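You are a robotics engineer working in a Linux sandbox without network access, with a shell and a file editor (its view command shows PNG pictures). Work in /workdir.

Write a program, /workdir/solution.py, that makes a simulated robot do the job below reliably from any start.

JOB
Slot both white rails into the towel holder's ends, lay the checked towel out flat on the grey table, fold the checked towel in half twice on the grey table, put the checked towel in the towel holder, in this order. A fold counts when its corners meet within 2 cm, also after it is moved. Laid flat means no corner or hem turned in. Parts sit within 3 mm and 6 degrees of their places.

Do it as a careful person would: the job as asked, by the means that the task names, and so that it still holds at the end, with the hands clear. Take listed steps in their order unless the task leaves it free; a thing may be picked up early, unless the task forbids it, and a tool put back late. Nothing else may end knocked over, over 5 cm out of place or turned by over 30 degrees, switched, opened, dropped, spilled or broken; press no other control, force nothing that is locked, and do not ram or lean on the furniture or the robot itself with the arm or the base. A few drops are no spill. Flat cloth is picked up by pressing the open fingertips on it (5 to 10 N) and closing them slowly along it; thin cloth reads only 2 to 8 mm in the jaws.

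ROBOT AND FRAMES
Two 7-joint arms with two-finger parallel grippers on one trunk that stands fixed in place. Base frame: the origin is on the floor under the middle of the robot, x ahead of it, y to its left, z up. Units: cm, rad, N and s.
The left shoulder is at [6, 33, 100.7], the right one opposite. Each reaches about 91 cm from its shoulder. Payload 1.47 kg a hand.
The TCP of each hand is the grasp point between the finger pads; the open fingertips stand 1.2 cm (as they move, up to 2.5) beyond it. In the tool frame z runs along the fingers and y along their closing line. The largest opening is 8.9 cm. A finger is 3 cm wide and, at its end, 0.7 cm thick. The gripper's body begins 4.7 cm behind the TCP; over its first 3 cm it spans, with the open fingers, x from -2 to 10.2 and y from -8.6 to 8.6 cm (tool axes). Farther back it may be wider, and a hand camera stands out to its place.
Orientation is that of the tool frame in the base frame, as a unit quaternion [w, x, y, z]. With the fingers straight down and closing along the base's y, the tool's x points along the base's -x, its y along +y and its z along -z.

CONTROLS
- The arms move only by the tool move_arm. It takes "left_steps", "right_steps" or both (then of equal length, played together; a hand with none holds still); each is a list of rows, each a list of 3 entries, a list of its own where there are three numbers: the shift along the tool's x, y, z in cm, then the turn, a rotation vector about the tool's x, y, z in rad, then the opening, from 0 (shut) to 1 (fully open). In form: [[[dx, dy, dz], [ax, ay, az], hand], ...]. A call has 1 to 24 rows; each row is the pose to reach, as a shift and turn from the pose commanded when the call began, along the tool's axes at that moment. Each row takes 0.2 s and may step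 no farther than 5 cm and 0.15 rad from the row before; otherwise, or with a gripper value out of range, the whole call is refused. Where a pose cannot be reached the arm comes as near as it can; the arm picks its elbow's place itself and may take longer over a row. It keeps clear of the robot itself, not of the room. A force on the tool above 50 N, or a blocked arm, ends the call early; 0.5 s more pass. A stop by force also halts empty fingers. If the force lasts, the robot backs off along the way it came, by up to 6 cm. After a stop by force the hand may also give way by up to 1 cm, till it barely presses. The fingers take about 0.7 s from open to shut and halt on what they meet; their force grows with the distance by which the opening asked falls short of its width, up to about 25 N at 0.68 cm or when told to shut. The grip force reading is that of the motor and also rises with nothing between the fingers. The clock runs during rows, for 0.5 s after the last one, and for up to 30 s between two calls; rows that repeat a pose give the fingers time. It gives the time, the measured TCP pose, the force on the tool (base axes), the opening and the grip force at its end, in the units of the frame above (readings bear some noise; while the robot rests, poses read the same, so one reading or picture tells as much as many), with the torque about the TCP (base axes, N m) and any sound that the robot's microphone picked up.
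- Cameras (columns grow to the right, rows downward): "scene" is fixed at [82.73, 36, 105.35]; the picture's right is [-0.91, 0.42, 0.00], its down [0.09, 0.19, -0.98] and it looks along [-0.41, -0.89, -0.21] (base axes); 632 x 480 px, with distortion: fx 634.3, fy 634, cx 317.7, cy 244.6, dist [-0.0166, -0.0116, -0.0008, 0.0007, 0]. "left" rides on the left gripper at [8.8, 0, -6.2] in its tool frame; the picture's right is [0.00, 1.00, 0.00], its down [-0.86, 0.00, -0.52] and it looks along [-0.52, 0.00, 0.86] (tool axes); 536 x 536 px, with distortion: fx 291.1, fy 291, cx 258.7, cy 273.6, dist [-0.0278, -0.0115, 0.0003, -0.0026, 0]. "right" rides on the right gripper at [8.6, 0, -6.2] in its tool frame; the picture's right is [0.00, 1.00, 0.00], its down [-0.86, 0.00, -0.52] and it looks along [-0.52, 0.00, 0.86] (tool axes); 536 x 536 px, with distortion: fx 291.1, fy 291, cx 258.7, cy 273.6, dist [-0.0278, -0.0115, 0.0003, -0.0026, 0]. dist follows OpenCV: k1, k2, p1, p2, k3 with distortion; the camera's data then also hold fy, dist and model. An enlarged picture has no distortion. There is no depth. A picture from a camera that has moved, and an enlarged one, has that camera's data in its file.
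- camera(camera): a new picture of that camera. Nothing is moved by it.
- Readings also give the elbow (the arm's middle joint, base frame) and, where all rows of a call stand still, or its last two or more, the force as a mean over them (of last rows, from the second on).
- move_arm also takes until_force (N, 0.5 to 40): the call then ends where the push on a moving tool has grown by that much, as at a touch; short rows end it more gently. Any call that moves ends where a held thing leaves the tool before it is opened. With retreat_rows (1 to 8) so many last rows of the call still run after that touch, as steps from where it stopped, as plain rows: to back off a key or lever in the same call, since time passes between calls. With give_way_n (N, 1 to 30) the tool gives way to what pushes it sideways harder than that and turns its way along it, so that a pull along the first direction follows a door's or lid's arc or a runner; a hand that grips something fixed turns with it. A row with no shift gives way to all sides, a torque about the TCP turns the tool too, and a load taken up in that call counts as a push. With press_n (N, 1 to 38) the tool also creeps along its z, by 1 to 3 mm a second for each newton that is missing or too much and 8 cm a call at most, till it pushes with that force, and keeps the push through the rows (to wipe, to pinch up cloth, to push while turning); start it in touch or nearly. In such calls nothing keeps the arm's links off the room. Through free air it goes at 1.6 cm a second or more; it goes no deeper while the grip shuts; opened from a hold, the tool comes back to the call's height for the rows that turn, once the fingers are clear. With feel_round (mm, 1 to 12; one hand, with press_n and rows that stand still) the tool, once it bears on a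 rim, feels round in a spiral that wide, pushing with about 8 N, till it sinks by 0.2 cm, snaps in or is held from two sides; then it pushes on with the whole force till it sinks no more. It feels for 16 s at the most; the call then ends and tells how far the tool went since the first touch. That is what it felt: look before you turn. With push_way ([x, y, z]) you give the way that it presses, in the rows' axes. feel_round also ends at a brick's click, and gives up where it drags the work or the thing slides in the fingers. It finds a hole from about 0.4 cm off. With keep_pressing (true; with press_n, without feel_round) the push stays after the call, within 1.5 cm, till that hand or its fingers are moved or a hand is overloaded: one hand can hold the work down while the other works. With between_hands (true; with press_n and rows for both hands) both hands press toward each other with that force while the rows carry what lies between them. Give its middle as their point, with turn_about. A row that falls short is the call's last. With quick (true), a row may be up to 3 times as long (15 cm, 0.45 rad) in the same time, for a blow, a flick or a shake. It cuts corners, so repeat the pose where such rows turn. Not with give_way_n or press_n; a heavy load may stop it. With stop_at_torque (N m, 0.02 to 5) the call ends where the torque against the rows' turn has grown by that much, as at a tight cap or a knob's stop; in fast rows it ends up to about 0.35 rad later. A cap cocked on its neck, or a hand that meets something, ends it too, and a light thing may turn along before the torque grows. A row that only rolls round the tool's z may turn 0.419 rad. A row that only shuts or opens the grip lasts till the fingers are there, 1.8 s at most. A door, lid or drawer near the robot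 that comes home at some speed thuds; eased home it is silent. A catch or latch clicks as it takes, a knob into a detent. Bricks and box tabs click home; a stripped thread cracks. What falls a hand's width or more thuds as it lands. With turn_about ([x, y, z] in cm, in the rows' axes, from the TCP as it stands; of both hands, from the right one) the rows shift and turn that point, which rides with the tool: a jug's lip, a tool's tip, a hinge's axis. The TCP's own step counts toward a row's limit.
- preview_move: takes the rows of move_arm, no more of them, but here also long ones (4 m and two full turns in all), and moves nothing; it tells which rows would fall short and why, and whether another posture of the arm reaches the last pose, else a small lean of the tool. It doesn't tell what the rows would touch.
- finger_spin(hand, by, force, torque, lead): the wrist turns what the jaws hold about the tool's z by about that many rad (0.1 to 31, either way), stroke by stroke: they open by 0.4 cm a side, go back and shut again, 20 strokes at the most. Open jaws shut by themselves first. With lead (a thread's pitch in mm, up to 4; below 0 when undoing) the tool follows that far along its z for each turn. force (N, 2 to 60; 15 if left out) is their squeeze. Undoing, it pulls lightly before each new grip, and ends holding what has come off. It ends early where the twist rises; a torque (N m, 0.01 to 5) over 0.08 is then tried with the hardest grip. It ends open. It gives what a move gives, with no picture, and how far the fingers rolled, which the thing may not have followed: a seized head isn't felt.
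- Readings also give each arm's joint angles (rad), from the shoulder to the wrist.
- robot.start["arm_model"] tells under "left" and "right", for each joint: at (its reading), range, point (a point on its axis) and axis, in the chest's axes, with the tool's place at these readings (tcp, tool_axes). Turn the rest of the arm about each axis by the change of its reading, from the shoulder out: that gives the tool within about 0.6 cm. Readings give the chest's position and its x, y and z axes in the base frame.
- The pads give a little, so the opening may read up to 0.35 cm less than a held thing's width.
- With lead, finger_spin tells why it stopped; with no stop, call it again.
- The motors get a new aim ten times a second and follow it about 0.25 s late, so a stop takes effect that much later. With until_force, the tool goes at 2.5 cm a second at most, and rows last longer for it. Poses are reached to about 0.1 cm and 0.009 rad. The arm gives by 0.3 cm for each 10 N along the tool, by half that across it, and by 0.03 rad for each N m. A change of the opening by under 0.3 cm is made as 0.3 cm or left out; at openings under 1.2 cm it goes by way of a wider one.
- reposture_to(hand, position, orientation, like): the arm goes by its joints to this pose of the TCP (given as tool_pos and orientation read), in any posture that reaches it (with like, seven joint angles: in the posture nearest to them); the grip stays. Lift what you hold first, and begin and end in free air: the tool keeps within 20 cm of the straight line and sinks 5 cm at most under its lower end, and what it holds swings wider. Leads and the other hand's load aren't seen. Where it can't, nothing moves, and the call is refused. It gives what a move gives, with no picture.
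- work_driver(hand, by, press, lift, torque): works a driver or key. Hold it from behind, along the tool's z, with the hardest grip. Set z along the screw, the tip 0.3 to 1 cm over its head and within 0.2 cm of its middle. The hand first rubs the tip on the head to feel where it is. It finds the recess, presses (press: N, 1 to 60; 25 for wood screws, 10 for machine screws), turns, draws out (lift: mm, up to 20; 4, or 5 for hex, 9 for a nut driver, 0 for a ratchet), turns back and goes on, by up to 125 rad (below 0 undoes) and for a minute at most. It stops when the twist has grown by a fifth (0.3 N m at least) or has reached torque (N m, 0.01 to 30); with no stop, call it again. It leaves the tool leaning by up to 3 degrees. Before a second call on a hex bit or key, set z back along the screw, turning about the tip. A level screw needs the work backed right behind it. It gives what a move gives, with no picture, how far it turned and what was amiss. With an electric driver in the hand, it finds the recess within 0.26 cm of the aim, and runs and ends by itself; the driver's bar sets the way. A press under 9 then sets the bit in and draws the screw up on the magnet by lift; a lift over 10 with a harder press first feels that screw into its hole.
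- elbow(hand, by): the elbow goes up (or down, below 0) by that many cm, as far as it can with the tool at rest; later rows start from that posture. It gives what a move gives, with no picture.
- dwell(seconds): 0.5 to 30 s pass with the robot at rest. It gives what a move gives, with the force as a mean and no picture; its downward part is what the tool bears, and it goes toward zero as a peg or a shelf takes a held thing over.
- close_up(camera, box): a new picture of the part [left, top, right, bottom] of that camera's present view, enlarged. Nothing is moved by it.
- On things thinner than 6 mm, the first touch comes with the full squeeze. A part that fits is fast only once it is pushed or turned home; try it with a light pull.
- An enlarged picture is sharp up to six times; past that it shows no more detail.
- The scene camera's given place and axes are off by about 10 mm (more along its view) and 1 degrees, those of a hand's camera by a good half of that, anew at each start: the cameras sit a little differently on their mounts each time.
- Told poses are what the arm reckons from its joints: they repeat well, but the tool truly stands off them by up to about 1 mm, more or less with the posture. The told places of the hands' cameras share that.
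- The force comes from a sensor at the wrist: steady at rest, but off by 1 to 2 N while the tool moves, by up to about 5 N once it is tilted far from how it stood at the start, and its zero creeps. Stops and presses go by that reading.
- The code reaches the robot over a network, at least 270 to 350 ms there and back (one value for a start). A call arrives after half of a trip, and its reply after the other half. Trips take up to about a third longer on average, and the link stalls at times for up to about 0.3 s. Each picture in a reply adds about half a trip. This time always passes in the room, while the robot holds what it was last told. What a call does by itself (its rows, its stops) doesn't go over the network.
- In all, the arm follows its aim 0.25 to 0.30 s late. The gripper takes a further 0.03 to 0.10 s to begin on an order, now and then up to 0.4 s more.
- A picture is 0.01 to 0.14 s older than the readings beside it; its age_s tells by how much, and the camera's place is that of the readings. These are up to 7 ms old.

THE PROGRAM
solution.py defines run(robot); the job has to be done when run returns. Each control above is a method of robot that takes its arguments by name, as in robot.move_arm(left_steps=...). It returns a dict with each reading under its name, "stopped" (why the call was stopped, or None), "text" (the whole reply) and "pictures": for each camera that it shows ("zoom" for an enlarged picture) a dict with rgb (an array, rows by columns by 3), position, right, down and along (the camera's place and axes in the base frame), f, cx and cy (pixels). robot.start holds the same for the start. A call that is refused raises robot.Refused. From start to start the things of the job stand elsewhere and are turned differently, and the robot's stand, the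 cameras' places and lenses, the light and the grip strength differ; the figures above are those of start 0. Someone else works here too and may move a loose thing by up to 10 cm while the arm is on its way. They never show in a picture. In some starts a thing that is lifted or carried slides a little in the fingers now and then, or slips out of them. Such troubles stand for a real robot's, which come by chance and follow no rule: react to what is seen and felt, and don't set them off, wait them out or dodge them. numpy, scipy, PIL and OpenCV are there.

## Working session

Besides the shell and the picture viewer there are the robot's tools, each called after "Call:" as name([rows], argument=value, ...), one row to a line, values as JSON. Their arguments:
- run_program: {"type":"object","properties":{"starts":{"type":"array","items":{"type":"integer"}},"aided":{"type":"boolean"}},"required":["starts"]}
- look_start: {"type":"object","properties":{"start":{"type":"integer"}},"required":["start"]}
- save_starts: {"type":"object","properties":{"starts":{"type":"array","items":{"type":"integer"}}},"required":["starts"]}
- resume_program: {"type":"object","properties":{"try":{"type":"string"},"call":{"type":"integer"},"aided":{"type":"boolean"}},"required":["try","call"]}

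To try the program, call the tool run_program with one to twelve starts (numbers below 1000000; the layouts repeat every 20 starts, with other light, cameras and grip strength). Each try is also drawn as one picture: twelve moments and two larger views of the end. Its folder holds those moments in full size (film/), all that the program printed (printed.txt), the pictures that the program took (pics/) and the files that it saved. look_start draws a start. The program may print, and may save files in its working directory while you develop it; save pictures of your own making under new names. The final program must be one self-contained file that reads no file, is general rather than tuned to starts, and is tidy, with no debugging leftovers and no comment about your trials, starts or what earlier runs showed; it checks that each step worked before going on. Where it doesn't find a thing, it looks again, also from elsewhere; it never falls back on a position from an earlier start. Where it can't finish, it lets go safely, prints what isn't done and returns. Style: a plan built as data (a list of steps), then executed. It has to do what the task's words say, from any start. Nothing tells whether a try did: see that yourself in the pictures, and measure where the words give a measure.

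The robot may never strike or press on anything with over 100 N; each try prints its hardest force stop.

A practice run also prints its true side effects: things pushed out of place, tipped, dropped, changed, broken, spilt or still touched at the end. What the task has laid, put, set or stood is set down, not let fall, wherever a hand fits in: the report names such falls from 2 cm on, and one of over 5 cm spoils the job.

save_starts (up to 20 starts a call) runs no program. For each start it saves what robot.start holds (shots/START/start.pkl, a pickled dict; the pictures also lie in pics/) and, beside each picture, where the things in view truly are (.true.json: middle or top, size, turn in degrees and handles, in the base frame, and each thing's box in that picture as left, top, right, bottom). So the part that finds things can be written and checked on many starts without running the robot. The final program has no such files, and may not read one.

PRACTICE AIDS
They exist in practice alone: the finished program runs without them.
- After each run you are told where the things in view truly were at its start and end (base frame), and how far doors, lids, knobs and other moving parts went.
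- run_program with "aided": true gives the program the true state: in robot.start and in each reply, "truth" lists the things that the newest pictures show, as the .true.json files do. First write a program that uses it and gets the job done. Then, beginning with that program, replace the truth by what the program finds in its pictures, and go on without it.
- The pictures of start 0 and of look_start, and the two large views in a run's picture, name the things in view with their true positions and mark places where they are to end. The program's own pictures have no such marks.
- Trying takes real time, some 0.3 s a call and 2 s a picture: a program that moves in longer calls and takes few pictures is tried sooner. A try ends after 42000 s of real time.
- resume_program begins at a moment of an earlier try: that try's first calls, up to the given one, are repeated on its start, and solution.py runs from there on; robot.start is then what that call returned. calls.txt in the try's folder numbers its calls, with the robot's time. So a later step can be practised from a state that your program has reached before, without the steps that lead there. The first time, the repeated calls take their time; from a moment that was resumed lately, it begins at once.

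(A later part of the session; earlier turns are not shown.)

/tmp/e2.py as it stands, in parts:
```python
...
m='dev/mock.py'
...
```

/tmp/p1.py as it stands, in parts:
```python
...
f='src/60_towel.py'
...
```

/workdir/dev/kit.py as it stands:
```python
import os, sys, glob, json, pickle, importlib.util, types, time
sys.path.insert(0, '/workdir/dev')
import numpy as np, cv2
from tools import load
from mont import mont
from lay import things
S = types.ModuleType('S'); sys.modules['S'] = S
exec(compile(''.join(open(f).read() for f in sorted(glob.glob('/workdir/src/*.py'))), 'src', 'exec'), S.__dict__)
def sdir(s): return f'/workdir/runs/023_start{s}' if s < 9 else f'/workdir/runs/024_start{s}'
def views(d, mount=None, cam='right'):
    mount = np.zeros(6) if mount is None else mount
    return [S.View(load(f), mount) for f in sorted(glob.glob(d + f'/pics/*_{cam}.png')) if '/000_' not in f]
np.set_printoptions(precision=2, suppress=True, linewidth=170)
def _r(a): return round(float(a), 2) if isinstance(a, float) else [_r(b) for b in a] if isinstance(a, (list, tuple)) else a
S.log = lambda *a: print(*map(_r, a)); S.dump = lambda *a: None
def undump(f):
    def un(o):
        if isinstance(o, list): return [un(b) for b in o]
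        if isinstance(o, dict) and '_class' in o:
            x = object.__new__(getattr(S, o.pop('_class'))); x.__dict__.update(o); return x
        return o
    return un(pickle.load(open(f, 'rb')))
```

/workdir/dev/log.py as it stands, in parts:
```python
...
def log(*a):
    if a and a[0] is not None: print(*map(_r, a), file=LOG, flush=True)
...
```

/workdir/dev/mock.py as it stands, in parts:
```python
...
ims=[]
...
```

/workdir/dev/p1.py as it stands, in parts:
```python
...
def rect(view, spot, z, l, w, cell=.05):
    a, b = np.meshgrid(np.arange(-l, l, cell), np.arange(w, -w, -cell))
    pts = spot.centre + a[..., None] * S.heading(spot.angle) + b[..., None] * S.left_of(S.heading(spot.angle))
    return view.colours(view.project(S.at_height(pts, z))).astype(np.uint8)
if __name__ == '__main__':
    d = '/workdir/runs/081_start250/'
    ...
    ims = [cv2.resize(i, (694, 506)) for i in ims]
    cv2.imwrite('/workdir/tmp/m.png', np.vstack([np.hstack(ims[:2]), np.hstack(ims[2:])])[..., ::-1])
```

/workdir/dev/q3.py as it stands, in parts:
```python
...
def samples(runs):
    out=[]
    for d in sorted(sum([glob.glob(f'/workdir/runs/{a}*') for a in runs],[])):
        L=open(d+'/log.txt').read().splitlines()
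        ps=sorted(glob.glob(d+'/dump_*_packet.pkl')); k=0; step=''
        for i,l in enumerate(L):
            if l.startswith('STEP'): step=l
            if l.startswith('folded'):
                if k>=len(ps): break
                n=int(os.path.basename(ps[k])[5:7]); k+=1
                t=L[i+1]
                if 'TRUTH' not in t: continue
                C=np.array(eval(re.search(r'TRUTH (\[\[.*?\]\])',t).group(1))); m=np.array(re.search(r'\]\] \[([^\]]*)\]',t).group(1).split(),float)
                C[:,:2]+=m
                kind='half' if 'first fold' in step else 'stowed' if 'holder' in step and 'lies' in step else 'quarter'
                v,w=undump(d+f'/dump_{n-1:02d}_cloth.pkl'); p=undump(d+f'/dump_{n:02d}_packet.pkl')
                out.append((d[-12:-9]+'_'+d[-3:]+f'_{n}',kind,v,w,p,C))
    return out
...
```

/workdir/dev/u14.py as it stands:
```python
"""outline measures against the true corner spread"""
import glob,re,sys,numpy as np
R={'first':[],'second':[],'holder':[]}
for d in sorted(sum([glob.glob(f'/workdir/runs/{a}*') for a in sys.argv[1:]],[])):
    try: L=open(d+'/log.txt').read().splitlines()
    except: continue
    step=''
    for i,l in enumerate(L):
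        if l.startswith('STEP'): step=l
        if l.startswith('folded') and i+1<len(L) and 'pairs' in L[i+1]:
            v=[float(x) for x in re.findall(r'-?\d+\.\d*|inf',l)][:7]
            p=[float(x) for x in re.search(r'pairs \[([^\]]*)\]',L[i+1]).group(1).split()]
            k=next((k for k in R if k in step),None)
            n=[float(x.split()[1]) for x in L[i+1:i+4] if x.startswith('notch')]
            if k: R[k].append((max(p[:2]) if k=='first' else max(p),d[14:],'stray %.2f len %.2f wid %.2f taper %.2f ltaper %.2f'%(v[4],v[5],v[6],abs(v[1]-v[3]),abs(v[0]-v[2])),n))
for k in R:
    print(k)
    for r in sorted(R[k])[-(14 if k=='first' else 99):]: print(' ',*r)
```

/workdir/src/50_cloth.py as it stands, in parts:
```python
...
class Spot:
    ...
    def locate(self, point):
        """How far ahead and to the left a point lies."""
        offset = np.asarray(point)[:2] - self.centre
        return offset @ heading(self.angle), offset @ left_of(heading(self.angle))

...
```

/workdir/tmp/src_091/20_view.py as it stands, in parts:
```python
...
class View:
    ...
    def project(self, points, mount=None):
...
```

```bash
cd /workdir; cat src/50_cloth*
```

```text
# ---------------------------------------------------------------- seeing the towel and the free table

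TOWEL_LENGTH, TOWEL_WIDTH = 47.2, 33.2
CLOTH_Z = TABLE_Z + 0.2
OUTLINE_STEP = 0.15
TRUE_CORNER = 1.5


def is_yellow(tones):
    return (tones[..., 1] > 0.38) & (tones[..., 1] > 1.9 * tones[..., 0])


def fit_line(points):
    """A point on the line through the points, its direction from the first to the last, and their scatter."""
    middle = points.mean(0)
    _, spread, ways = np.linalg.svd(points - middle, full_matrices=False)
    return middle, ways[0] * math.copysign(1.0, ways[0] @ (points[-1] - points[0])), spread[1] / math.sqrt(len(points))


def crossing(one, other):
    """Where two lines, each a point and a direction, meet."""
    return one[0] + one[1] * ((other[0] - one[0]) @ left_of(other[1])) / (one[1] @ left_of(other[1]) + 1e-9)


def side_lengths(corners):
    return np.linalg.norm(corners - np.roll(corners, -1, 0), axis=1)


@dataclass
class Corner:
    """A pointed place of the towel's outline; its edges lead anticlockwise and clockwise from the tip.

    The lower the flaw, the more it looks like a true corner that lies flat.
    """
    tip: np.ndarray
    edges: np.ndarray
    flaw: float

    @property
    def inward(self):
        return unit(self.edges.sum(0))


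class Cloth:
    """The towel as one picture shows it, taken to lie at height z. Short of x = brink, the ground is the floor."""

    def __init__(self, view, near, brink, z=CLOTH_Z):
        self.chart = chart = Chart(near, 42, 0.14)
        self.tones, seen = chart.draw(view, z)
        self.yellow = is_yellow(self.tones) & seen
        warmth = ndimage.gaussian_filter(self.tones[..., 0] + self.tones[..., 1], 0.7)
        light, share = (ndimage.gaussian_filter(layer, 7) for layer in (self.tones[..., 2] * self.yellow, 1.0 * self.yellow))
        striped = ((warmth > 0.13) & (self.tones[..., 0] < 0.18) & ((self.tones[..., 2] + 0.25) * share > light) &
                   chart.grown(self.yellow, 1.2) & seen & (chart.points[..., 0] > brink + 1))
        mask = (striped | self.yellow) & (warmth > cv2.dilate(warmth, chart.disc(0.3)) / 2)
        patches = chart.patches(chart.tidy(mask, 0.55, 0.15), 25)
        if not patches:
            raise Trouble("the towel is not in sight")
        self.mask = ndimage.binary_fill_holes(patches[0])
        self.area = self.mask.sum() * chart.cell**2
        self.centre = chart.points[self.mask].mean(0)
        self.unseen = chart.grown(~seen, 0.8)
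        self.cut_at = chart.points[self.mask & self.unseen]
        self.outline = self._trace()

    def _trace(self):
        """Evenly spaced points round the towel, anticlockwise."""
        contour = max(cv2.findContours(self.mask.astype(np.uint8), cv2.RETR_EXTERNAL, cv2.CHAIN_APPROX_NONE)[0], key=len)
        points = ndimage.gaussian_filter1d(self.chart.place(contour[:, 0]), 1.2, axis=0, mode="wrap")
        if cv2.contourArea(points.astype(np.float32), oriented=True) < 0:
            points = points[::-1]
        run = np.concatenate([[0], np.cumsum(np.linalg.norm(np.diff(points, axis=0), axis=1))])
        return np.stack([np.interp(np.arange(0, run[-1], OUTLINE_STEP), run, column) for column in points.T], axis=1)

    def at(self, layer, points):
        column, row = np.moveaxis(np.clip(self.chart.pixel(points).round().astype(int), 0, self.chart.size - 1), -1, 0)
        return layer[row, column]

    def corners(self):
        """The pointed places of the outline, the most corner-like first."""
        span = round(2.5 / OUTLINE_STEP)
        before, after = self.outline - np.roll(self.outline, span, 0), np.roll(self.outline, -span, 0) - self.outline
        turns = np.arctan2(before[:, 0] * after[:, 1] - before[:, 1] * after[:, 0], (before * after).sum(1))
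        peaks = np.flatnonzero((turns > 0.7) & (turns == ndimage.maximum_filter1d(turns, 2 * span, mode="wrap")))
        return sorted((self._corner(k) for k in peaks if not self.at(self.unseen, self.outline[k])),
                      key=lambda corner: corner.flaw)

    def _corner(self, index):
        """A true corner is square and sharp, and holds one plain, evenly lit check with a stripe on each side."""
        steps = np.arange(round(0.7 / OUTLINE_STEP), round(5.5 / OUTLINE_STEP))
        lines = [fit_line(self.outline.take(index + side * steps, axis=0, mode="wrap")) for side in (1, -1)]
        edges, tip = np.array([line[1] for line in lines]), self.outline[index]
        bluntness = np.linalg.norm(crossing(*lines) - tip)
        if bluntness < 1.2:
            tip = crossing(*lines)
        grid = tip + np.moveaxis(np.meshgrid(*[np.arange(1.2, 6.7, 0.2)] * 2, indexing="ij"), 0, -1) @ edges
        yellow, light = self.at(self.yellow, grid), self.at(self.tones[..., 2], grid)
        flaws = [abs(edges[0] @ edges[1]) / 0.4, max(line[2] for line in lines) / 0.3, bluntness / 1.5,
                 (1 - yellow[:12, :12].mean()) / 0.2, light[:12, :12].std() / 0.15,
                 yellow[12:, :12].mean(1).min(), yellow[:12, 12:].mean(0).min()]
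        return Corner(tip, edges, float(np.linalg.norm(flaws)))

    def tip_toward(self, way):
        """The most corner-like place at the end of the towel that reaches farthest this way."""
        tip = self.outline[np.argmax(self.outline @ way)]
        for corner in self.corners():
            if (tip - corner.tip) @ way < (6 if corner.flaw < TRUE_CORNER else 1.5):
                return corner
        around = self.chart.points[self.mask]
        inward = angle_of(around[np.linalg.norm(around - tip, axis=1) < 6].mean(0) - tip)
        return Corner(tip, np.array([heading(inward - PI / 4), heading(inward + PI / 4)]), 3.0)

    def side_line(self, start, way, length):
        """The line that fits the outline beside a stretch from start along way, and how far the outline covers that."""
        offsets = self.outline - start
        along = offsets @ way
        near = np.flatnonzero((along > 1) & (along < length) & (abs(offsets @ left_of(way)) < 0.7 + 0.12 * along))
        if len(near) < 10:
            return (start, way, math.inf), 0.0
        return fit_line(self.outline[near[np.argsort(along[near])]]), len(near) * OUTLINE_STEP

    def hem_toward(self, way):
        """The middle of a hem that lies open this way, facing outward, or None. Its corners may be turned in a little."""
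        for corner, side in itertools.product(self.corners(), (1, -1)):
            along = corner.edges[0 if side > 0 else 1]
            if corner.flaw > TRUE_CORNER + 1 or side * left_of(along) @ way > -0.75:
                continue
            (point, along, scatter), covered = self.side_line(corner.tip, along, TOWEL_WIDTH - 6)
            outward = -side * left_of(along)
            start = point + along * ((corner.tip - point) @ along)
            band = (self.outline[abs((self.outline - start) @ outward + 4) < 4] - start) @ along
            first = max(band.min(), -2) if corner.flaw > 1 else 0
            log("hem?", corner.tip, corner.flaw, scatter, covered, band.max() - first)
            if scatter < 0.75 and covered > TOWEL_WIDTH - 12 and -3.5 < band.max() - first - TOWEL_WIDTH < 1.5:
                return Spot(start + along * (first + TOWEL_WIDTH / 2), angle_of(outward))
        return None

    def gap_to(self, point):
        return np.linalg.norm(self.outline - point, axis=1).min()

    def quadrangle(self):
        """The corners of the four-sided figure that fits the outline, anticlockwise from the start of a long side.

        Also gives how far the outline strays from that figure.
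        """
        corners = rectangle(*self.chart.box_round(self.mask))
        for _ in range(3):
            lines = []
            for start, end in zip(corners, np.roll(corners, -1, 0)):
                along = (self.outline - start) @ unit(end - start)
                aside = abs((self.outline - start) @ left_of(unit(end - start)))
                near = (along > 1.5) & (along < np.linalg.norm(end - start) - 1.5) & (aside < 4)
                if near.sum() < 10:
                    return corners, math.inf
                lines.append(fit_line(self.outline[near]))
            corners = np.array([crossing(lines[k - 1], lines[k]) for k in range(4)])
        border = np.concatenate([np.linspace(start, end, 40) for start, end in zip(corners, np.roll(corners, -1, 0))])
        gaps = np.linalg.norm(border[:, None] - self.outline, axis=2)
        return corners, max(gaps.min(1).max(), gaps.min(0).max() - 0.3)


@dataclass
class Spot:
    """A place on the table with a direction that counts as ahead."""
    centre: np.ndarray
    angle: float

    def at(self, ahead, left=0.0):
        return self.centre + ahead * heading(self.angle) + left * left_of(heading(self.angle))

    def moved(self, ahead, left=0.0):
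        return Spot(self.at(ahead, left), self.angle)

    def locate(self, point):
        """How far ahead and to the left a point lies."""
        offset = np.asarray(point)[:2] - self.centre
        return offset @ heading(self.angle), offset @ left_of(heading(self.angle))

    def border(self, behind, ahead, right, left):
        corners = [self.at(-behind, -right), self.at(ahead, -right), self.at(ahead, left), self.at(-behind, left)]
        return np.concatenate([np.linspace(corners[k - 1], corners[k], 24) for k in range(4)])


class Table:
    """Where the table top is free, as far as it has been seen."""

    def __init__(self, views, near, holder):
        self.chart = chart = Chart(near, 52, 0.5)
        seen_at_all, taken = np.zeros((2, chart.size, chart.size), bool)
        edges = []
        for view in views:
            tones, seen = chart.draw(view)
            towel = chart.grown(chart.tidy(is_yellow(tones) & seen, 1.0, 0.5), 2.0)
            taken |= seen & ~towel & (np.linalg.norm(tones[..., :2], axis=-1) > 0.17)
            seen_at_all |= seen
            edges += self._edges(tones, seen & ~towel, near)
        if not edges:
            raise Trouble("the table's edge is not in sight")
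        self.edge = max(edges)
        taken = chart.tidy(taken, 1.0, 1.0) | ~seen_at_all
        box = chart.fill(rectangle(holder.centre, holder.angle, *HOLDER_SIZE[:2]))
        brink = chart.points[..., 0] < self.edge
        tall = taken & seen_at_all & ~chart.grown(box, 6) & ~chart.grown(brink, 2)
        self._to = {"anything": self._distances(taken | box | brink), "low things": self._distances(tall | box),
                    "tall things": self._distances(tall)}

    def _edges(self, tones, seen, near):
        """The x of every long, sharp step between the robot and the given place; the last is the table's edge."""
        steps = np.linalg.norm(tones[3:] - tones[:-3], axis=-1)
        steps = ndimage.maximum_filter1d(steps, 3, axis=0)
        usable = seen[3:] & seen[:-3] & (abs(self.chart.points[3:, :, 1] - near[1]) < 22)
        return [x for x, row, use in zip(self.chart.points[:, 0, 0], steps, usable)
                if x < near[0] - 10 and use.sum() > 50 and np.percentile(row[use], 35) > 0.12]

    def _distances(self, taken):
        return self.chart.cell * (ndimage.distance_transform_edt(~taken) - ndimage.distance_transform_edt(taken))

    def room(self, points, to="anything"):
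        """How far the points are from things on the table; "anything" takes in the table's edge."""
        column, row = np.moveaxis(np.clip(self.chart.pixel(points).round().astype(int), 0, self.chart.size - 1), -1, 0)
        return self._to[to][row, column]

    def spots(self, turns, zones, spans):
        """Places for a piece of work, the best first, each well apart from the ones before.

        turns is the range of their direction, against the mean direction of the two arms. Each zone names what
        to keep clear of, by how much, and how far the work extends behind, ahead, to the right and to the left.
        Each span names a point of the robot, a point ahead and to the left of the spot, and a range of distances.
        """
        centres = self.chart.points[::2, ::2].reshape(-1, 2)
        centres = centres[self.room(centres) > 8]
        natural = np.mean([np.arctan2(*(centres - SHOULDER[hand][:2]).T[::-1]) for hand in HANDS], axis=0)
        angles, costs = np.radians(np.arange(-60, 61, 4)), []
        for angle in angles:
            spot = Spot(np.zeros(2), angle)
            cost = 150 * excess(angle - natural, *turns)**2 + 3 * (angle - natural - np.mean(turns))**2
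            for to, wanted, extent in zones:
                cost += 40 * np.maximum(1 - self.room(centres[:, None] + spot.border(*extent), to).min(1) / wanted, 0)**2
            for anchor, point, least, most in spans:
                cost += excess(np.linalg.norm(centres + spot.at(*point) - anchor[:2], axis=1), least, most)**2 / 6
            costs.append(cost)
        costs = np.array(costs)
        for _ in range(12):
            k, j = np.unravel_index(costs.argmin(), costs.shape)
            log("spot", centres[j], math.degrees(angles[k]), float(costs[k, j]), [float(self.room(Spot(centres[j], angles[k]).border(*extent), to).min()) for to, _, extent in zones], np.array([np.linalg.norm(Spot(centres[j], angles[k]).at(*point) - anchor[:2]) for anchor, point, _, _ in spans]).round())
            yield Spot(centres[j], angles[k])
            costs[np.hypot(30 * (angles[:, None] - angles[k]), np.linalg.norm(centres - centres[j], axis=1)) < 4] = np.inf
```

```bash
cd /workdir; cat > dev/w1.py <<'E'
"""packet checks with their true corners"""
from kit import *
from p1 import rect
import re
def samples(*runs):
    for d in sorted(sum([glob.glob(f'/workdir/runs/{a}*') for a in runs],[])):
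        try: L=open(d+'/log.txt').read().splitlines()
        except: continue
        packs=sorted(glob.glob(d+'/dump_*_packet.pkl'),key=lambda f:int(f.split('_')[-2]))
        P=[undump(f) for f in packs]
        step=''; used=0
        for i,l in enumerate(L):
            if l.startswith('STEP'): step=l
            if l.startswith('folded') and i+1<len(L) and 'pairs' in L[i+1]:
                v=np.array([float(x) for x in re.findall(r'-?\d+\.\d*|inf',l)][7:15]).reshape(4,2)
                k=next((k for k in range(used,len(P)) if np.linalg.norm(P[k].centre-v.mean(0))<0.02),None)
                if k is None: continue
                used=k+1
                t=[float(x) for x in re.findall(r'-?\d+\.\d*',L[i+1])]
                C=np.array(t[:12]).reshape(4,3)+[t[12],t[13],74]
                n=int(packs[k].split('_')[-2])
                kind='c1' if 'first' in step else 'c2' if 'second' in step else 'c3' if 'check' in step else 'sl'
                yield dict(run=d[14:],kind=kind,C=C,packet=P[k],file=f'{d}/dump_{n-1:02d}_cloth.pkl',quad=v,spread=max(t[-6:]) if kind!='c1' else max(t[-6:-4]))
if __name__=='__main__':
    kinds=sys.argv[1].split(','); ims=[]
    for s in samples(*sys.argv[2:]):
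        if s['kind'] not in kinds: continue
        p,C=s['packet'],s['C']; view=undump(s['file'])[0]
        loc=np.array([[*p.locate(c),c[2]-74] for c in C]); o=np.argsort(-loc[:,2])
        print(s['run'],s['kind'],s['spread'],'  '.join('%d:(%5.1f %5.1f %3.1f)'%(k,*loc[k]) for k in range(4)))
        z=75.4 if s['kind']=='c3' else 74.6; cell=.075
        im=np.ascontiguousarray(rect(view,p,z,15,11,cell)[...,::-1])
        for k in range(4):
            q=view.on_plane(view.project(C[k][None]),z)[0] if hasattr(view,'on_plane') else C[k]
            a,b=p.locate(q); cv2.circle(im,(int((a+15)/cell),int((11-b)/cell)),2,[(0,0,255),(255,0,0),(255,255,0),(255,0,255)][k],-1)
        cv2.putText(im,f"{s['run'][-3:]} {s['kind']} {s['spread']}",(4,14),0,.5,(0,0,255),1,cv2.LINE_AA); ims.append(im)
    while len(ims)%5: ims.append(ims[0]*0)
    cv2.imwrite('/workdir/tmp/m.png',np.vstack([np.hstack(ims[k:k+5]) for k in range(0,len(ims),5)]))
E
cd dev; python3 w1.py c2 091 094; sed -n '/^class View/,/^class Chart/p' ../src/20_view.py | head -90
```

```text
091_start300 c2 1.5 0:( 11.8  -8.2 1.1)  1:( 11.9  -7.7 0.1)  2:( 11.9  -8.6 0.3)  3:( 11.0  -8.8 0.4)
091_start301 c2 1.1 0:( 11.6  -8.3 0.8)  1:( 11.8  -7.9 0.1)  2:( 11.8  -8.5 0.3)  3:( 11.1  -8.7 0.4)
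091_start302 c2 4.5 0:( 12.1  -6.6 1.1)  1:( 12.5  -5.7 0.1)  2:( 10.6  -9.7 0.1)  3:( 11.9  -6.3 0.1)
091_start303 c2 1.4 0:( 11.6  -8.2 0.6)  1:( 11.7  -7.7 0.1)  2:( 11.7  -8.5 0.2)  3:( 11.0  -8.9 0.4)
091_start306 c2 0.9 0:( 11.7  -8.1 0.7)  1:( 11.7  -7.8 0.1)  2:( 11.8  -8.3 0.3)  3:( 11.2  -8.5 0.4)
091_start307 c2 1.1 0:( 11.6  -8.7 0.5)  1:( 11.5  -8.3 0.3)  2:( 11.7  -7.7 0.1)  3:( 11.7  -7.8 0.8)
091_start308 c2 2.1 0:( 12.0  -7.3 0.1)  1:( 11.0  -7.3 2.0)  2:( 10.9  -8.6 1.0)  3:( 11.4  -7.9 1.0)
091_start311 c2 1.5 0:( 12.1  -7.8 1.2)  1:( 11.8  -7.3 0.1)  2:( 12.0  -8.0 0.1)  3:( 11.4  -8.5 0.1)
094_start312 c2 1.6 0:( 11.9  -7.5 1.2)  1:( 11.9  -7.3 0.1)  2:( 12.1  -8.3 0.2)  3:( 11.0  -8.5 0.4)
094_start312 c2 3.0 0:( 11.8  -8.4 0.1)  1:( 11.5  -8.5 1.1)  2:( 11.8  -7.6 0.8)  3:( 10.1  -6.0 0.1)
094_start313 c2 3.3 0:( 12.2  -7.0 1.0)  1:( 11.9  -6.3 0.1)  2:( 11.3  -9.0 0.1)  3:( 10.5  -9.4 0.2)
094_start314 c2 1.5 0:( 12.0  -7.8 0.7)  1:( 11.9  -7.2 0.1)  2:( 11.9  -8.5 0.1)  3:( 11.3  -8.5 0.4)
094_start315 c2 1.4 0:( 11.7  -8.1 0.7)  1:( 11.7  -7.7 0.1)  2:( 11.8  -8.6 0.2)  3:( 11.2  -8.9 0.5)
094_start316 c2 1.1 0:( 11.4  -8.0 1.0)  1:( 11.5  -7.7 0.1)  2:( 11.8  -8.6 0.3)  3:( 10.9  -8.6 0.5)
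094_start317 c2 1.3 0:( 11.8  -8.1 0.9)  1:( 11.8  -7.7 0.1)  2:( 11.9  -8.3 0.3)  3:( 11.2  -8.8 0.3)
094_start318 c2 4.6 0:( 11.5  -7.6 3.1)  1:( 11.5  -7.4 0.1)  2:( 11.6  -8.4 0.3)  3:(  8.1  -6.1 0.4)
094_start319 c2 1.5 0:( 11.7  -8.0 0.6)  1:( 11.8  -7.3 0.1)  2:( 12.0  -8.4 0.1)  3:( 11.1  -8.6 0.4)
094_start320 c2 2.8 0:( 12.3  -7.2 1.0)  1:( 12.2  -6.7 0.1)  2:( 11.2  -9.3 0.1)  3:( 11.3  -8.3 1.1)
094_start321 c2 1.6 0:( 11.4  -8.9 1.0)  1:( 11.6  -8.3 0.9)  2:( 11.9  -7.7 0.1)  3:( 11.9  -8.3 1.1)
094_start322 c2 6.0 0:( 11.7  -7.3 0.5)  1:( 12.1  -6.3 0.1)  2:( 11.3  -9.3 0.1)  3:(  7.0  -5.0 0.4)
094_start323 c2 1.4 0:( 11.6  -8.1 0.5)  1:( 11.6  -7.4 0.1)  2:( 11.6  -8.3 0.2)  3:( 11.2  -8.7 0.3)
class View:
    """A picture of a hand camera. mount (a turn and a shift in the camera's axes) corrects its stated place."""

    def __init__(self, picture, mount, hand_open=True):
        self.hand_open = hand_open
        self.rgb = np.asarray(picture["rgb"])
        self.mount = mount
        self.stated_place = np.array(picture["position"], float)
        self.stated_axes = np.array([picture["right"], picture["down"], picture["along"]], float).T
        self.focal = np.array([picture["f"], picture.get("fy", picture["f"])], float)
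        self.middle = np.array([picture["cx"], picture["cy"]], float)
        self.dist = np.array(picture.get("dist", np.zeros(5)), float)
        tones = tone(self.rgb[:int(self.middle[1]):4, ::4].astype(np.float32)).reshape(-1, 3)
        pale = tones[(tones[:, 0] < 0.13) & (abs(tones[:, 1] - 0.1) < 0.17) & (tones[:, 2] > 4.4)]
        self.table_tone = np.median(pale if len(pale) else tones, axis=0)

    def pose(self, mount=None):
        mount = self.mount if mount is None else mount
        return (self.stated_place + self.stated_axes @ mount[3:],
                self.stated_axes @ Rotation.from_rotvec(mount[:3]).as_matrix())

    def project(self, points, mount=None):
        place, axes = self.pose(mount)
        local = (points - place) @ axes
        x, y = np.moveaxis(np.clip(local[..., :2] / np.maximum(local[..., 2:], 1e-3), -1.3, 1.3), -1, 0)
        k1, k2, p1, p2, k3 = self.dist
        r2 = x * x + y * y
        scale = 1 + r2 * (k1 + r2 * (k2 + r2 * k3))
        bent = np.stack([x * scale + 2 * p1 * x * y + p2 * (r2 + 2 * x * x),
                         y * scale + p1 * (r2 + 2 * y * y) + 2 * p2 * x * y], axis=-1)
        return bent * self.focal + self.middle

    def clear(self, pixels):
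        """Which pixels lie inside the picture and beside the hand."""
        height, width = self.rgb.shape[:2]
        x, y = np.moveaxis((pixels - self.middle) / self.focal, -1, 0)
        inside = (pixels > 2).all(-1) & (pixels[..., 0] < width - 3) & (pixels[..., 1] < height - 3)
        above, beside = (0.22, abs(x) < 0.27) if self.hand_open else (0.13, (abs(x) < 0.14) | (abs(x) > 0.42))
        return inside & ((y < above) | (beside & (y < 0.62)))

    def colours(self, pixels):
        pixels = pixels.astype(np.float32)
        return cv2.remap(self.rgb.astype(np.float32), pixels[..., 0], pixels[..., 1], cv2.INTER_LINEAR,
                         borderMode=cv2.BORDER_REPLICATE)

    def tones(self, points):
        """Redness, yellowness and lightness against the table at a grid of points, and which are in view."""
        pixels = self.project(points)
        return tone(self.colours(pixels)) - self.table_tone, self.clear(pixels)


class Eye:
    """The right hand's camera."""

    def __init__(self, arms):
        self.arms = arms
        self.mount = np.zeros(6)

    def snap(self):
        picture = self.arms.call("camera", camera="right")["pictures"]["right"]
        return View(picture, self.mount, self.arms.width("right") > 8)

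    @staticmethod
    def aim_at(target, distance, yaw):
        """A pose that has the target amid the clear part of the picture, as steeply as the arm can."""
        for slant in np.arange(0.0, 1.0, 0.05):
            lean = -CLEAR_TILT * heading(yaw) + slant * outward("right", target)
            axes = orientation(yaw, lean)
            pos = np.asarray(target) - axes @ (distance * CLEAR_WAY + LENS)
            if stretch("right", pos, axes) <= WRIST_RANGE:
                break
        return Aim(pos, yaw, FULL_GAP, lean)

    def look(self, target, distance, yaw=PI / 2):
        """A picture of the target, from as near to the chosen pose as the arm comes."""
        leg = {"right": self.aim_at(at_height(target, TABLE_Z), distance, yaw)}
        try:
            self.arms.go(leg, rest=1)
        except OutOfReach:
            self.arms.park(["right"])
            with contextlib.suppress(OutOfReach):
                self.arms.go(leg, rest=1)
        return self.snap()


class Chart:
```

View /workdir/tmp/m.png

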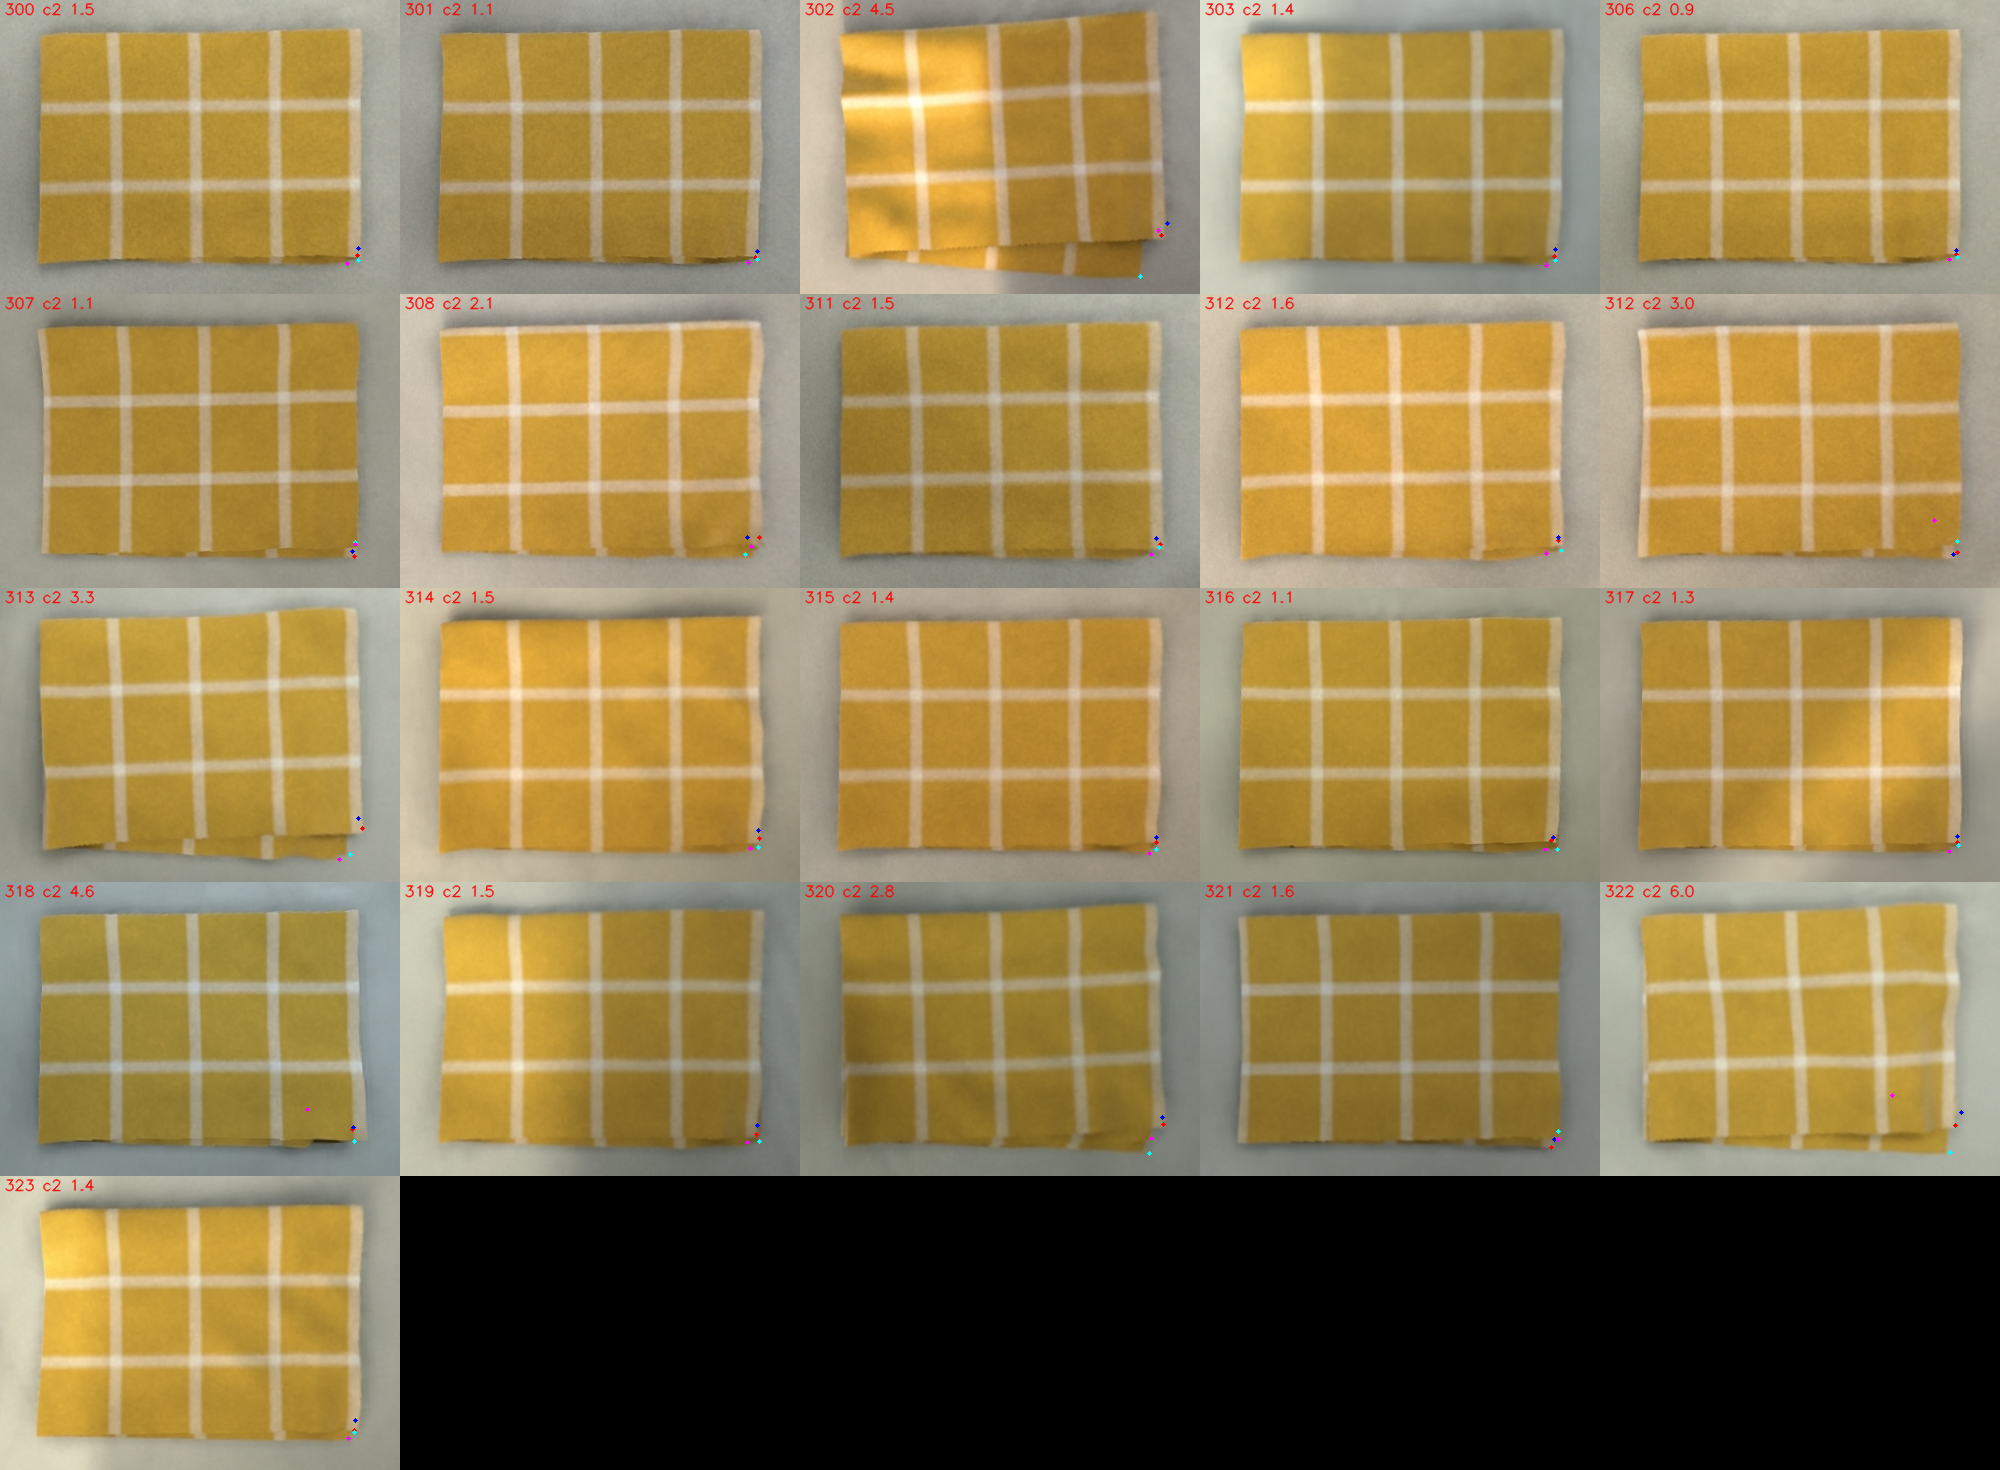

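```bash
cd /workdir; python3 dev/u14.py 078 081 082 084 091 094; cd dev; python3 w1.py c3 091 094
```

```text
first
  1.1 084_start288 stray 1.43 len 34.39 wid 23.91 taper 0.54 ltaper 0.82 []
  1.2 084_start280 stray 0.49 len 34.58 wid 23.77 taper 0.09 ltaper 1.00 []
  2.2 084_start282 stray 0.53 len 33.95 wid 23.71 taper 0.10 ltaper 0.44 []
  2.2 091_start302 stray 0.74 len 32.73 wid 24.35 taper 0.09 ltaper 2.39 []
  2.3 084_start282 stray 0.83 len 33.43 wid 23.82 taper 0.33 ltaper 0.81 []
  2.4 091_start302 stray 0.66 len 34.00 wid 23.79 taper 0.25 ltaper 0.02 []
  2.5 094_start322 stray 0.48 len 33.95 wid 23.88 taper 0.16 ltaper 0.34 []
  2.6 091_start304 stray 0.57 len 34.18 wid 23.88 taper 0.27 ltaper 0.62 []
  2.7 084_start286 stray 0.81 len 34.20 wid 23.96 taper 0.04 ltaper 3.82 []
  2.7 084_start286 stray 0.82 len 34.34 wid 23.97 taper 1.43 ltaper 0.99 []
  2.7 084_start294 stray 0.50 len 34.26 wid 23.91 taper 0.20 ltaper 0.74 []
  2.8 091_start308 stray 0.62 len 33.90 wid 23.78 taper 0.06 ltaper 0.29 []
  4.4 078_start230 stray 2.12 len 35.88 wid 25.14 taper 0.89 ltaper 1.57 []
  5.1 094_start318 stray 0.34 len 33.98 wid 23.84 taper 0.02 ltaper 0.56 []
second
  0.9 091_start306 stray 0.60 len 23.82 wid 17.26 taper 0.61 ltaper 0.25 [0.9]
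  1.1 078_start228 stray 0.69 len 24.00 wid 17.34 taper 0.24 ltaper 0.03 []
  1.1 091_start301 stray 0.64 len 24.08 wid 17.22 taper 0.71 ltaper 0.37 [2.37]
  1.1 091_start307 stray 0.44 len 23.81 wid 17.44 taper 0.59 ltaper 0.04 [1.9]
  1.1 094_start316 stray 0.42 len 23.85 wid 17.40 taper 0.72 ltaper 0.15 []
  1.3 078_start235 stray 0.62 len 23.79 wid 17.20 taper 0.33 ltaper 0.43 []
  1.3 094_start317 stray 0.58 len 23.93 wid 17.37 taper 0.79 ltaper 0.06 []
  1.4 081_start243 stray 0.77 len 23.94 wid 17.36 taper 0.79 ltaper 0.23 []
  1.4 081_start247 stray 0.63 len 24.01 wid 17.58 taper 0.69 ltaper 0.20 []
  1.4 081_start247 stray 0.96 len 24.11 wid 18.62 taper 1.36 ltaper 0.23 []
  1.4 084_start283 stray 0.80 len 24.11 wid 17.65 taper 1.58 ltaper 0.22 []
  1.4 091_start303 stray 0.55 len 23.85 wid 17.25 taper 0.71 ltaper 0.11 [0.15]
  1.4 094_start315 stray 0.56 len 24.16 wid 17.42 taper 0.67 ltaper 0.02 []
  1.4 094_start323 stray 0.58 len 24.05 wid 17.45 taper 0.70 ltaper 0.35 []
  1.5 084_start283 stray 0.82 len 23.91 wid 17.66 taper 0.84 ltaper 0.09 [0.6]
  1.5 091_start300 stray 0.56 len 23.94 wid 17.39 taper 0.73 ltaper 0.16 [0.89]
  1.5 091_start311 stray 0.73 len 23.80 wid 17.50 taper 0.74 ltaper 0.44 [0.89]
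  1.5 094_start314 stray 0.79 len 24.22 wid 17.51 taper 0.67 ltaper 0.63 []
  1.5 094_start319 stray 0.60 len 23.95 wid 17.67 taper 0.90 ltaper 0.59 []
  1.6 082_start273 stray 0.73 len 23.83 wid 17.74 taper 1.06 ltaper 0.63 []
  1.6 094_start312 stray 0.74 len 24.07 wid 17.68 taper 0.92 ltaper 0.24 []
  1.6 094_start321 stray 0.48 len 23.94 wid 17.36 taper 0.51 ltaper 0.07 []
  1.7 081_start250 stray 0.33 len 23.81 wid 17.14 taper 0.36 ltaper 0.08 []
  2.1 091_start308 stray 0.63 len 23.96 wid 17.63 taper 0.96 ltaper 0.09 [2.16]
  2.7 082_start266 stray 1.21 len 23.98 wid 18.42 taper 1.77 ltaper 0.01 []
  2.8 082_start260 stray 1.11 len 23.82 wid 17.62 taper 0.65 ltaper 0.23 []
  2.8 082_start267 stray 0.71 len 24.25 wid 17.24 taper 0.23 ltaper 0.81 []
  2.8 082_start272 stray 0.94 len 23.18 wid 17.36 taper 0.12 ltaper 0.03 []
  2.8 094_start320 stray 1.29 len 23.95 wid 18.37 taper 1.72 ltaper 0.19 []
  2.9 082_start272 stray 0.82 len 23.37 wid 17.44 taper 0.02 ltaper 0.10 []
  3.0 082_start272 stray 0.65 len 23.79 wid 17.45 taper 0.19 ltaper 0.14 []
  3.0 094_start312 stray 0.49 len 24.00 wid 17.48 taper 0.50 ltaper 0.55 []
  3.3 094_start313 stray 1.23 len 23.65 wid 18.63 taper 1.92 ltaper 0.46 []
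  4.5 091_start302 stray 1.39 len 23.74 wid 19.63 taper 3.46 ltaper 0.50 []
  4.6 094_start318 stray 0.47 len 24.42 wid 17.48 taper 0.57 ltaper 1.16 []
  6.0 094_start322 stray 0.59 len 23.52 wid 18.56 taper 1.96 ltaper 0.62 []
  21.8 078_start227 stray 1.82 len 25.25 wid 23.12 taper 6.55 ltaper 1.09 []
  22.1 081_start244 stray 3.30 len 26.60 wid 23.55 taper 6.13 ltaper 0.25 []
holder
  1.0 091_start306 stray 0.64 len 24.00 wid 17.22 taper 0.62 ltaper 0.52 [0.6]
  1.1 078_start228 stray 0.58 len 25.45 wid 18.09 taper 0.66 ltaper 1.55 []
  1.1 078_start228 stray 0.70 len 23.91 wid 17.30 taper 0.39 ltaper 0.14 []
  1.2 094_start316 stray 0.40 len 23.89 wid 17.31 taper 0.67 ltaper 0.24 []
  1.2 094_start317 stray 0.61 len 24.03 wid 17.32 taper 0.61 ltaper 0.42 []
  1.3 081_start243 stray 0.80 len 24.00 wid 17.43 taper 0.77 ltaper 0.23 []
  1.4 078_start235 stray 0.52 len 23.79 wid 17.20 taper 0.27 ltaper 0.14 []
  1.4 081_start247 stray 0.96 len 24.06 wid 18.63 taper 1.42 ltaper 0.26 []
  1.4 084_start283 stray 0.86 len 23.92 wid 17.62 taper 0.80 ltaper 0.15 [0.3]
  1.4 091_start300 stray 0.45 len 24.16 wid 17.34 taper 0.52 ltaper 0.11 [0.75]
  1.4 091_start303 stray 0.59 len 23.89 wid 17.38 taper 0.66 ltaper 0.03 [0.15]
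  1.4 091_start303 stray 0.74 len 23.88 wid 17.67 taper 1.23 ltaper 0.53 [0.6]
  1.4 091_start306 stray 0.65 len 23.74 wid 17.60 taper 1.52 ltaper 0.16 []
  1.4 094_start312 stray 0.72 len 24.23 wid 18.11 taper 0.33 ltaper 0.21 []
  1.4 094_start315 stray 0.59 len 24.26 wid 17.40 taper 0.52 ltaper 0.04 []
  1.4 094_start316 stray 0.45 len 24.19 wid 17.48 taper 1.14 ltaper 0.11 []
  1.4 094_start317 stray 0.75 len 25.21 wid 17.75 taper 1.02 ltaper 0.44 []
  1.4 094_start323 stray 0.67 len 23.97 wid 17.46 taper 0.70 ltaper 0.33 []
  1.5 078_start235 stray 0.77 len 24.76 wid 17.40 taper 0.82 ltaper 1.04 []
  1.5 091_start311 stray 0.67 len 24.07 wid 17.42 taper 0.77 ltaper 0.54 [0.88]
  1.5 094_start314 stray 0.52 len 24.04 wid 17.97 taper 1.01 ltaper 0.04 []
  1.5 094_start314 stray 0.75 len 24.14 wid 17.60 taper 0.67 ltaper 0.46 []
  1.6 091_start300 stray 0.89 len 23.91 wid 18.05 taper 1.00 ltaper 2.95 [1.14]
  1.6 094_start312 stray 0.75 len 24.03 wid 17.58 taper 0.79 ltaper 0.14 []
  1.6 094_start319 stray 0.58 len 23.90 wid 17.63 taper 1.01 ltaper 0.61 []
  1.7 091_start311 stray 1.16 len 25.34 wid 17.78 taper 0.86 ltaper 0.04 []
  1.7 094_start321 stray 0.37 len 24.05 wid 17.30 taper 0.56 ltaper 0.10 []
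  1.8 081_start250 stray 0.35 len 23.91 wid 17.25 taper 0.50 ltaper 0.25 []
  2.3 081_start250 stray 0.85 len 24.29 wid 18.24 taper 0.47 ltaper 0.09 []
  2.8 082_start267 stray 0.78 len 24.20 wid 17.35 taper 0.46 ltaper 0.68 []
  2.8 094_start320 stray 0.84 len 24.29 wid 19.47 taper 2.18 ltaper 0.13 []
  2.8 094_start320 stray 0.92 len 24.29 wid 19.08 taper 2.19 ltaper 0.53 []
  2.8 094_start320 stray 1.23 len 23.79 wid 18.25 taper 1.40 ltaper 0.46 []
  2.8 094_start323 stray 1.72 len 25.39 wid 17.55 taper 0.64 ltaper 1.65 []
  2.9 082_start272 stray 0.58 len 23.72 wid 17.46 taper 0.12 ltaper 0.15 []
  2.9 082_start272 stray 0.80 len 25.01 wid 17.98 taper 0.59 ltaper 1.21 []
  3.0 082_start267 stray 0.87 len 25.17 wid 18.26 taper 1.63 ltaper 0.16 []
  3.0 094_start312 stray 0.51 len 23.97 wid 17.46 taper 0.49 ltaper 0.35 []
  3.1 094_start313 stray 0.99 len 24.17 wid 18.85 taper 3.01 ltaper 0.44 []
  3.1 094_start313 stray 1.00 len 24.14 wid 18.87 taper 3.03 ltaper 0.28 []
  3.2 094_start313 stray 1.30 len 23.72 wid 18.56 taper 1.96 ltaper 0.47 []
  3.7 094_start315 stray 1.11 len 26.80 wid 18.07 taper 1.37 ltaper 3.84 []
  3.7 094_start315 stray 1.15 len 26.81 wid 18.03 taper 1.39 ltaper 3.93 []
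  4.4 094_start319 stray 0.90 len 24.71 wid 17.88 taper 0.31 ltaper 0.74 []
  4.6 094_start318 stray 0.32 len 24.67 wid 17.45 taper 0.54 ltaper 1.22 []
  5.3 094_start318 stray 0.69 len 23.84 wid 18.02 taper 1.46 ltaper 0.75 []
  5.9 094_start322 stray 1.31 len 24.20 wid 18.59 taper 2.52 ltaper 0.56 []
  5.9 094_start322 stray 1.31 len 24.20 wid 18.59 taper 2.54 ltaper 0.61 []
  6.0 094_start322 stray 0.72 len 23.51 wid 18.52 taper 1.94 ltaper 0.34 []
  7.4 094_start312 stray 5.57 len 30.31 wid 20.70 taper 0.97 ltaper 4.08 []
  7.4 094_start312 stray 5.68 len 29.58 wid 20.57 taper 0.13 ltaper 3.68 []
  13.3 094_start321 stray 0.27 len 23.80 wid 17.64 taper 0.74 ltaper 0.01 []
  13.7 081_start243 stray 4.84 len 32.52 wid 19.74 taper 0.23 ltaper 3.61 []Traceback (most recent call last):
  File "/workdir/dev/w1.py", line 38, in <module>
    cv2.imwrite('/workdir/tmp/m.png',np.vstack([np.hstack(ims[k:k+5]) for k in range(0,len(ims),5)]))
                                     ~~~~~~~~~^^^^^^^^^^^^^^^^^^^^^^^^^^^^^^^^^^^^^^^^^^^^^^^^^^^^^^
    return _nx.concatenate(arrs, 0, dtype=dtype, casting=casting)
           ~~~~~~~~~~~~~~~^^^^^^^^^^^^^^^^^^^^^^^^^^^^^^^^^^^^^^^
ValueError: need at least one array to concatenate
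```

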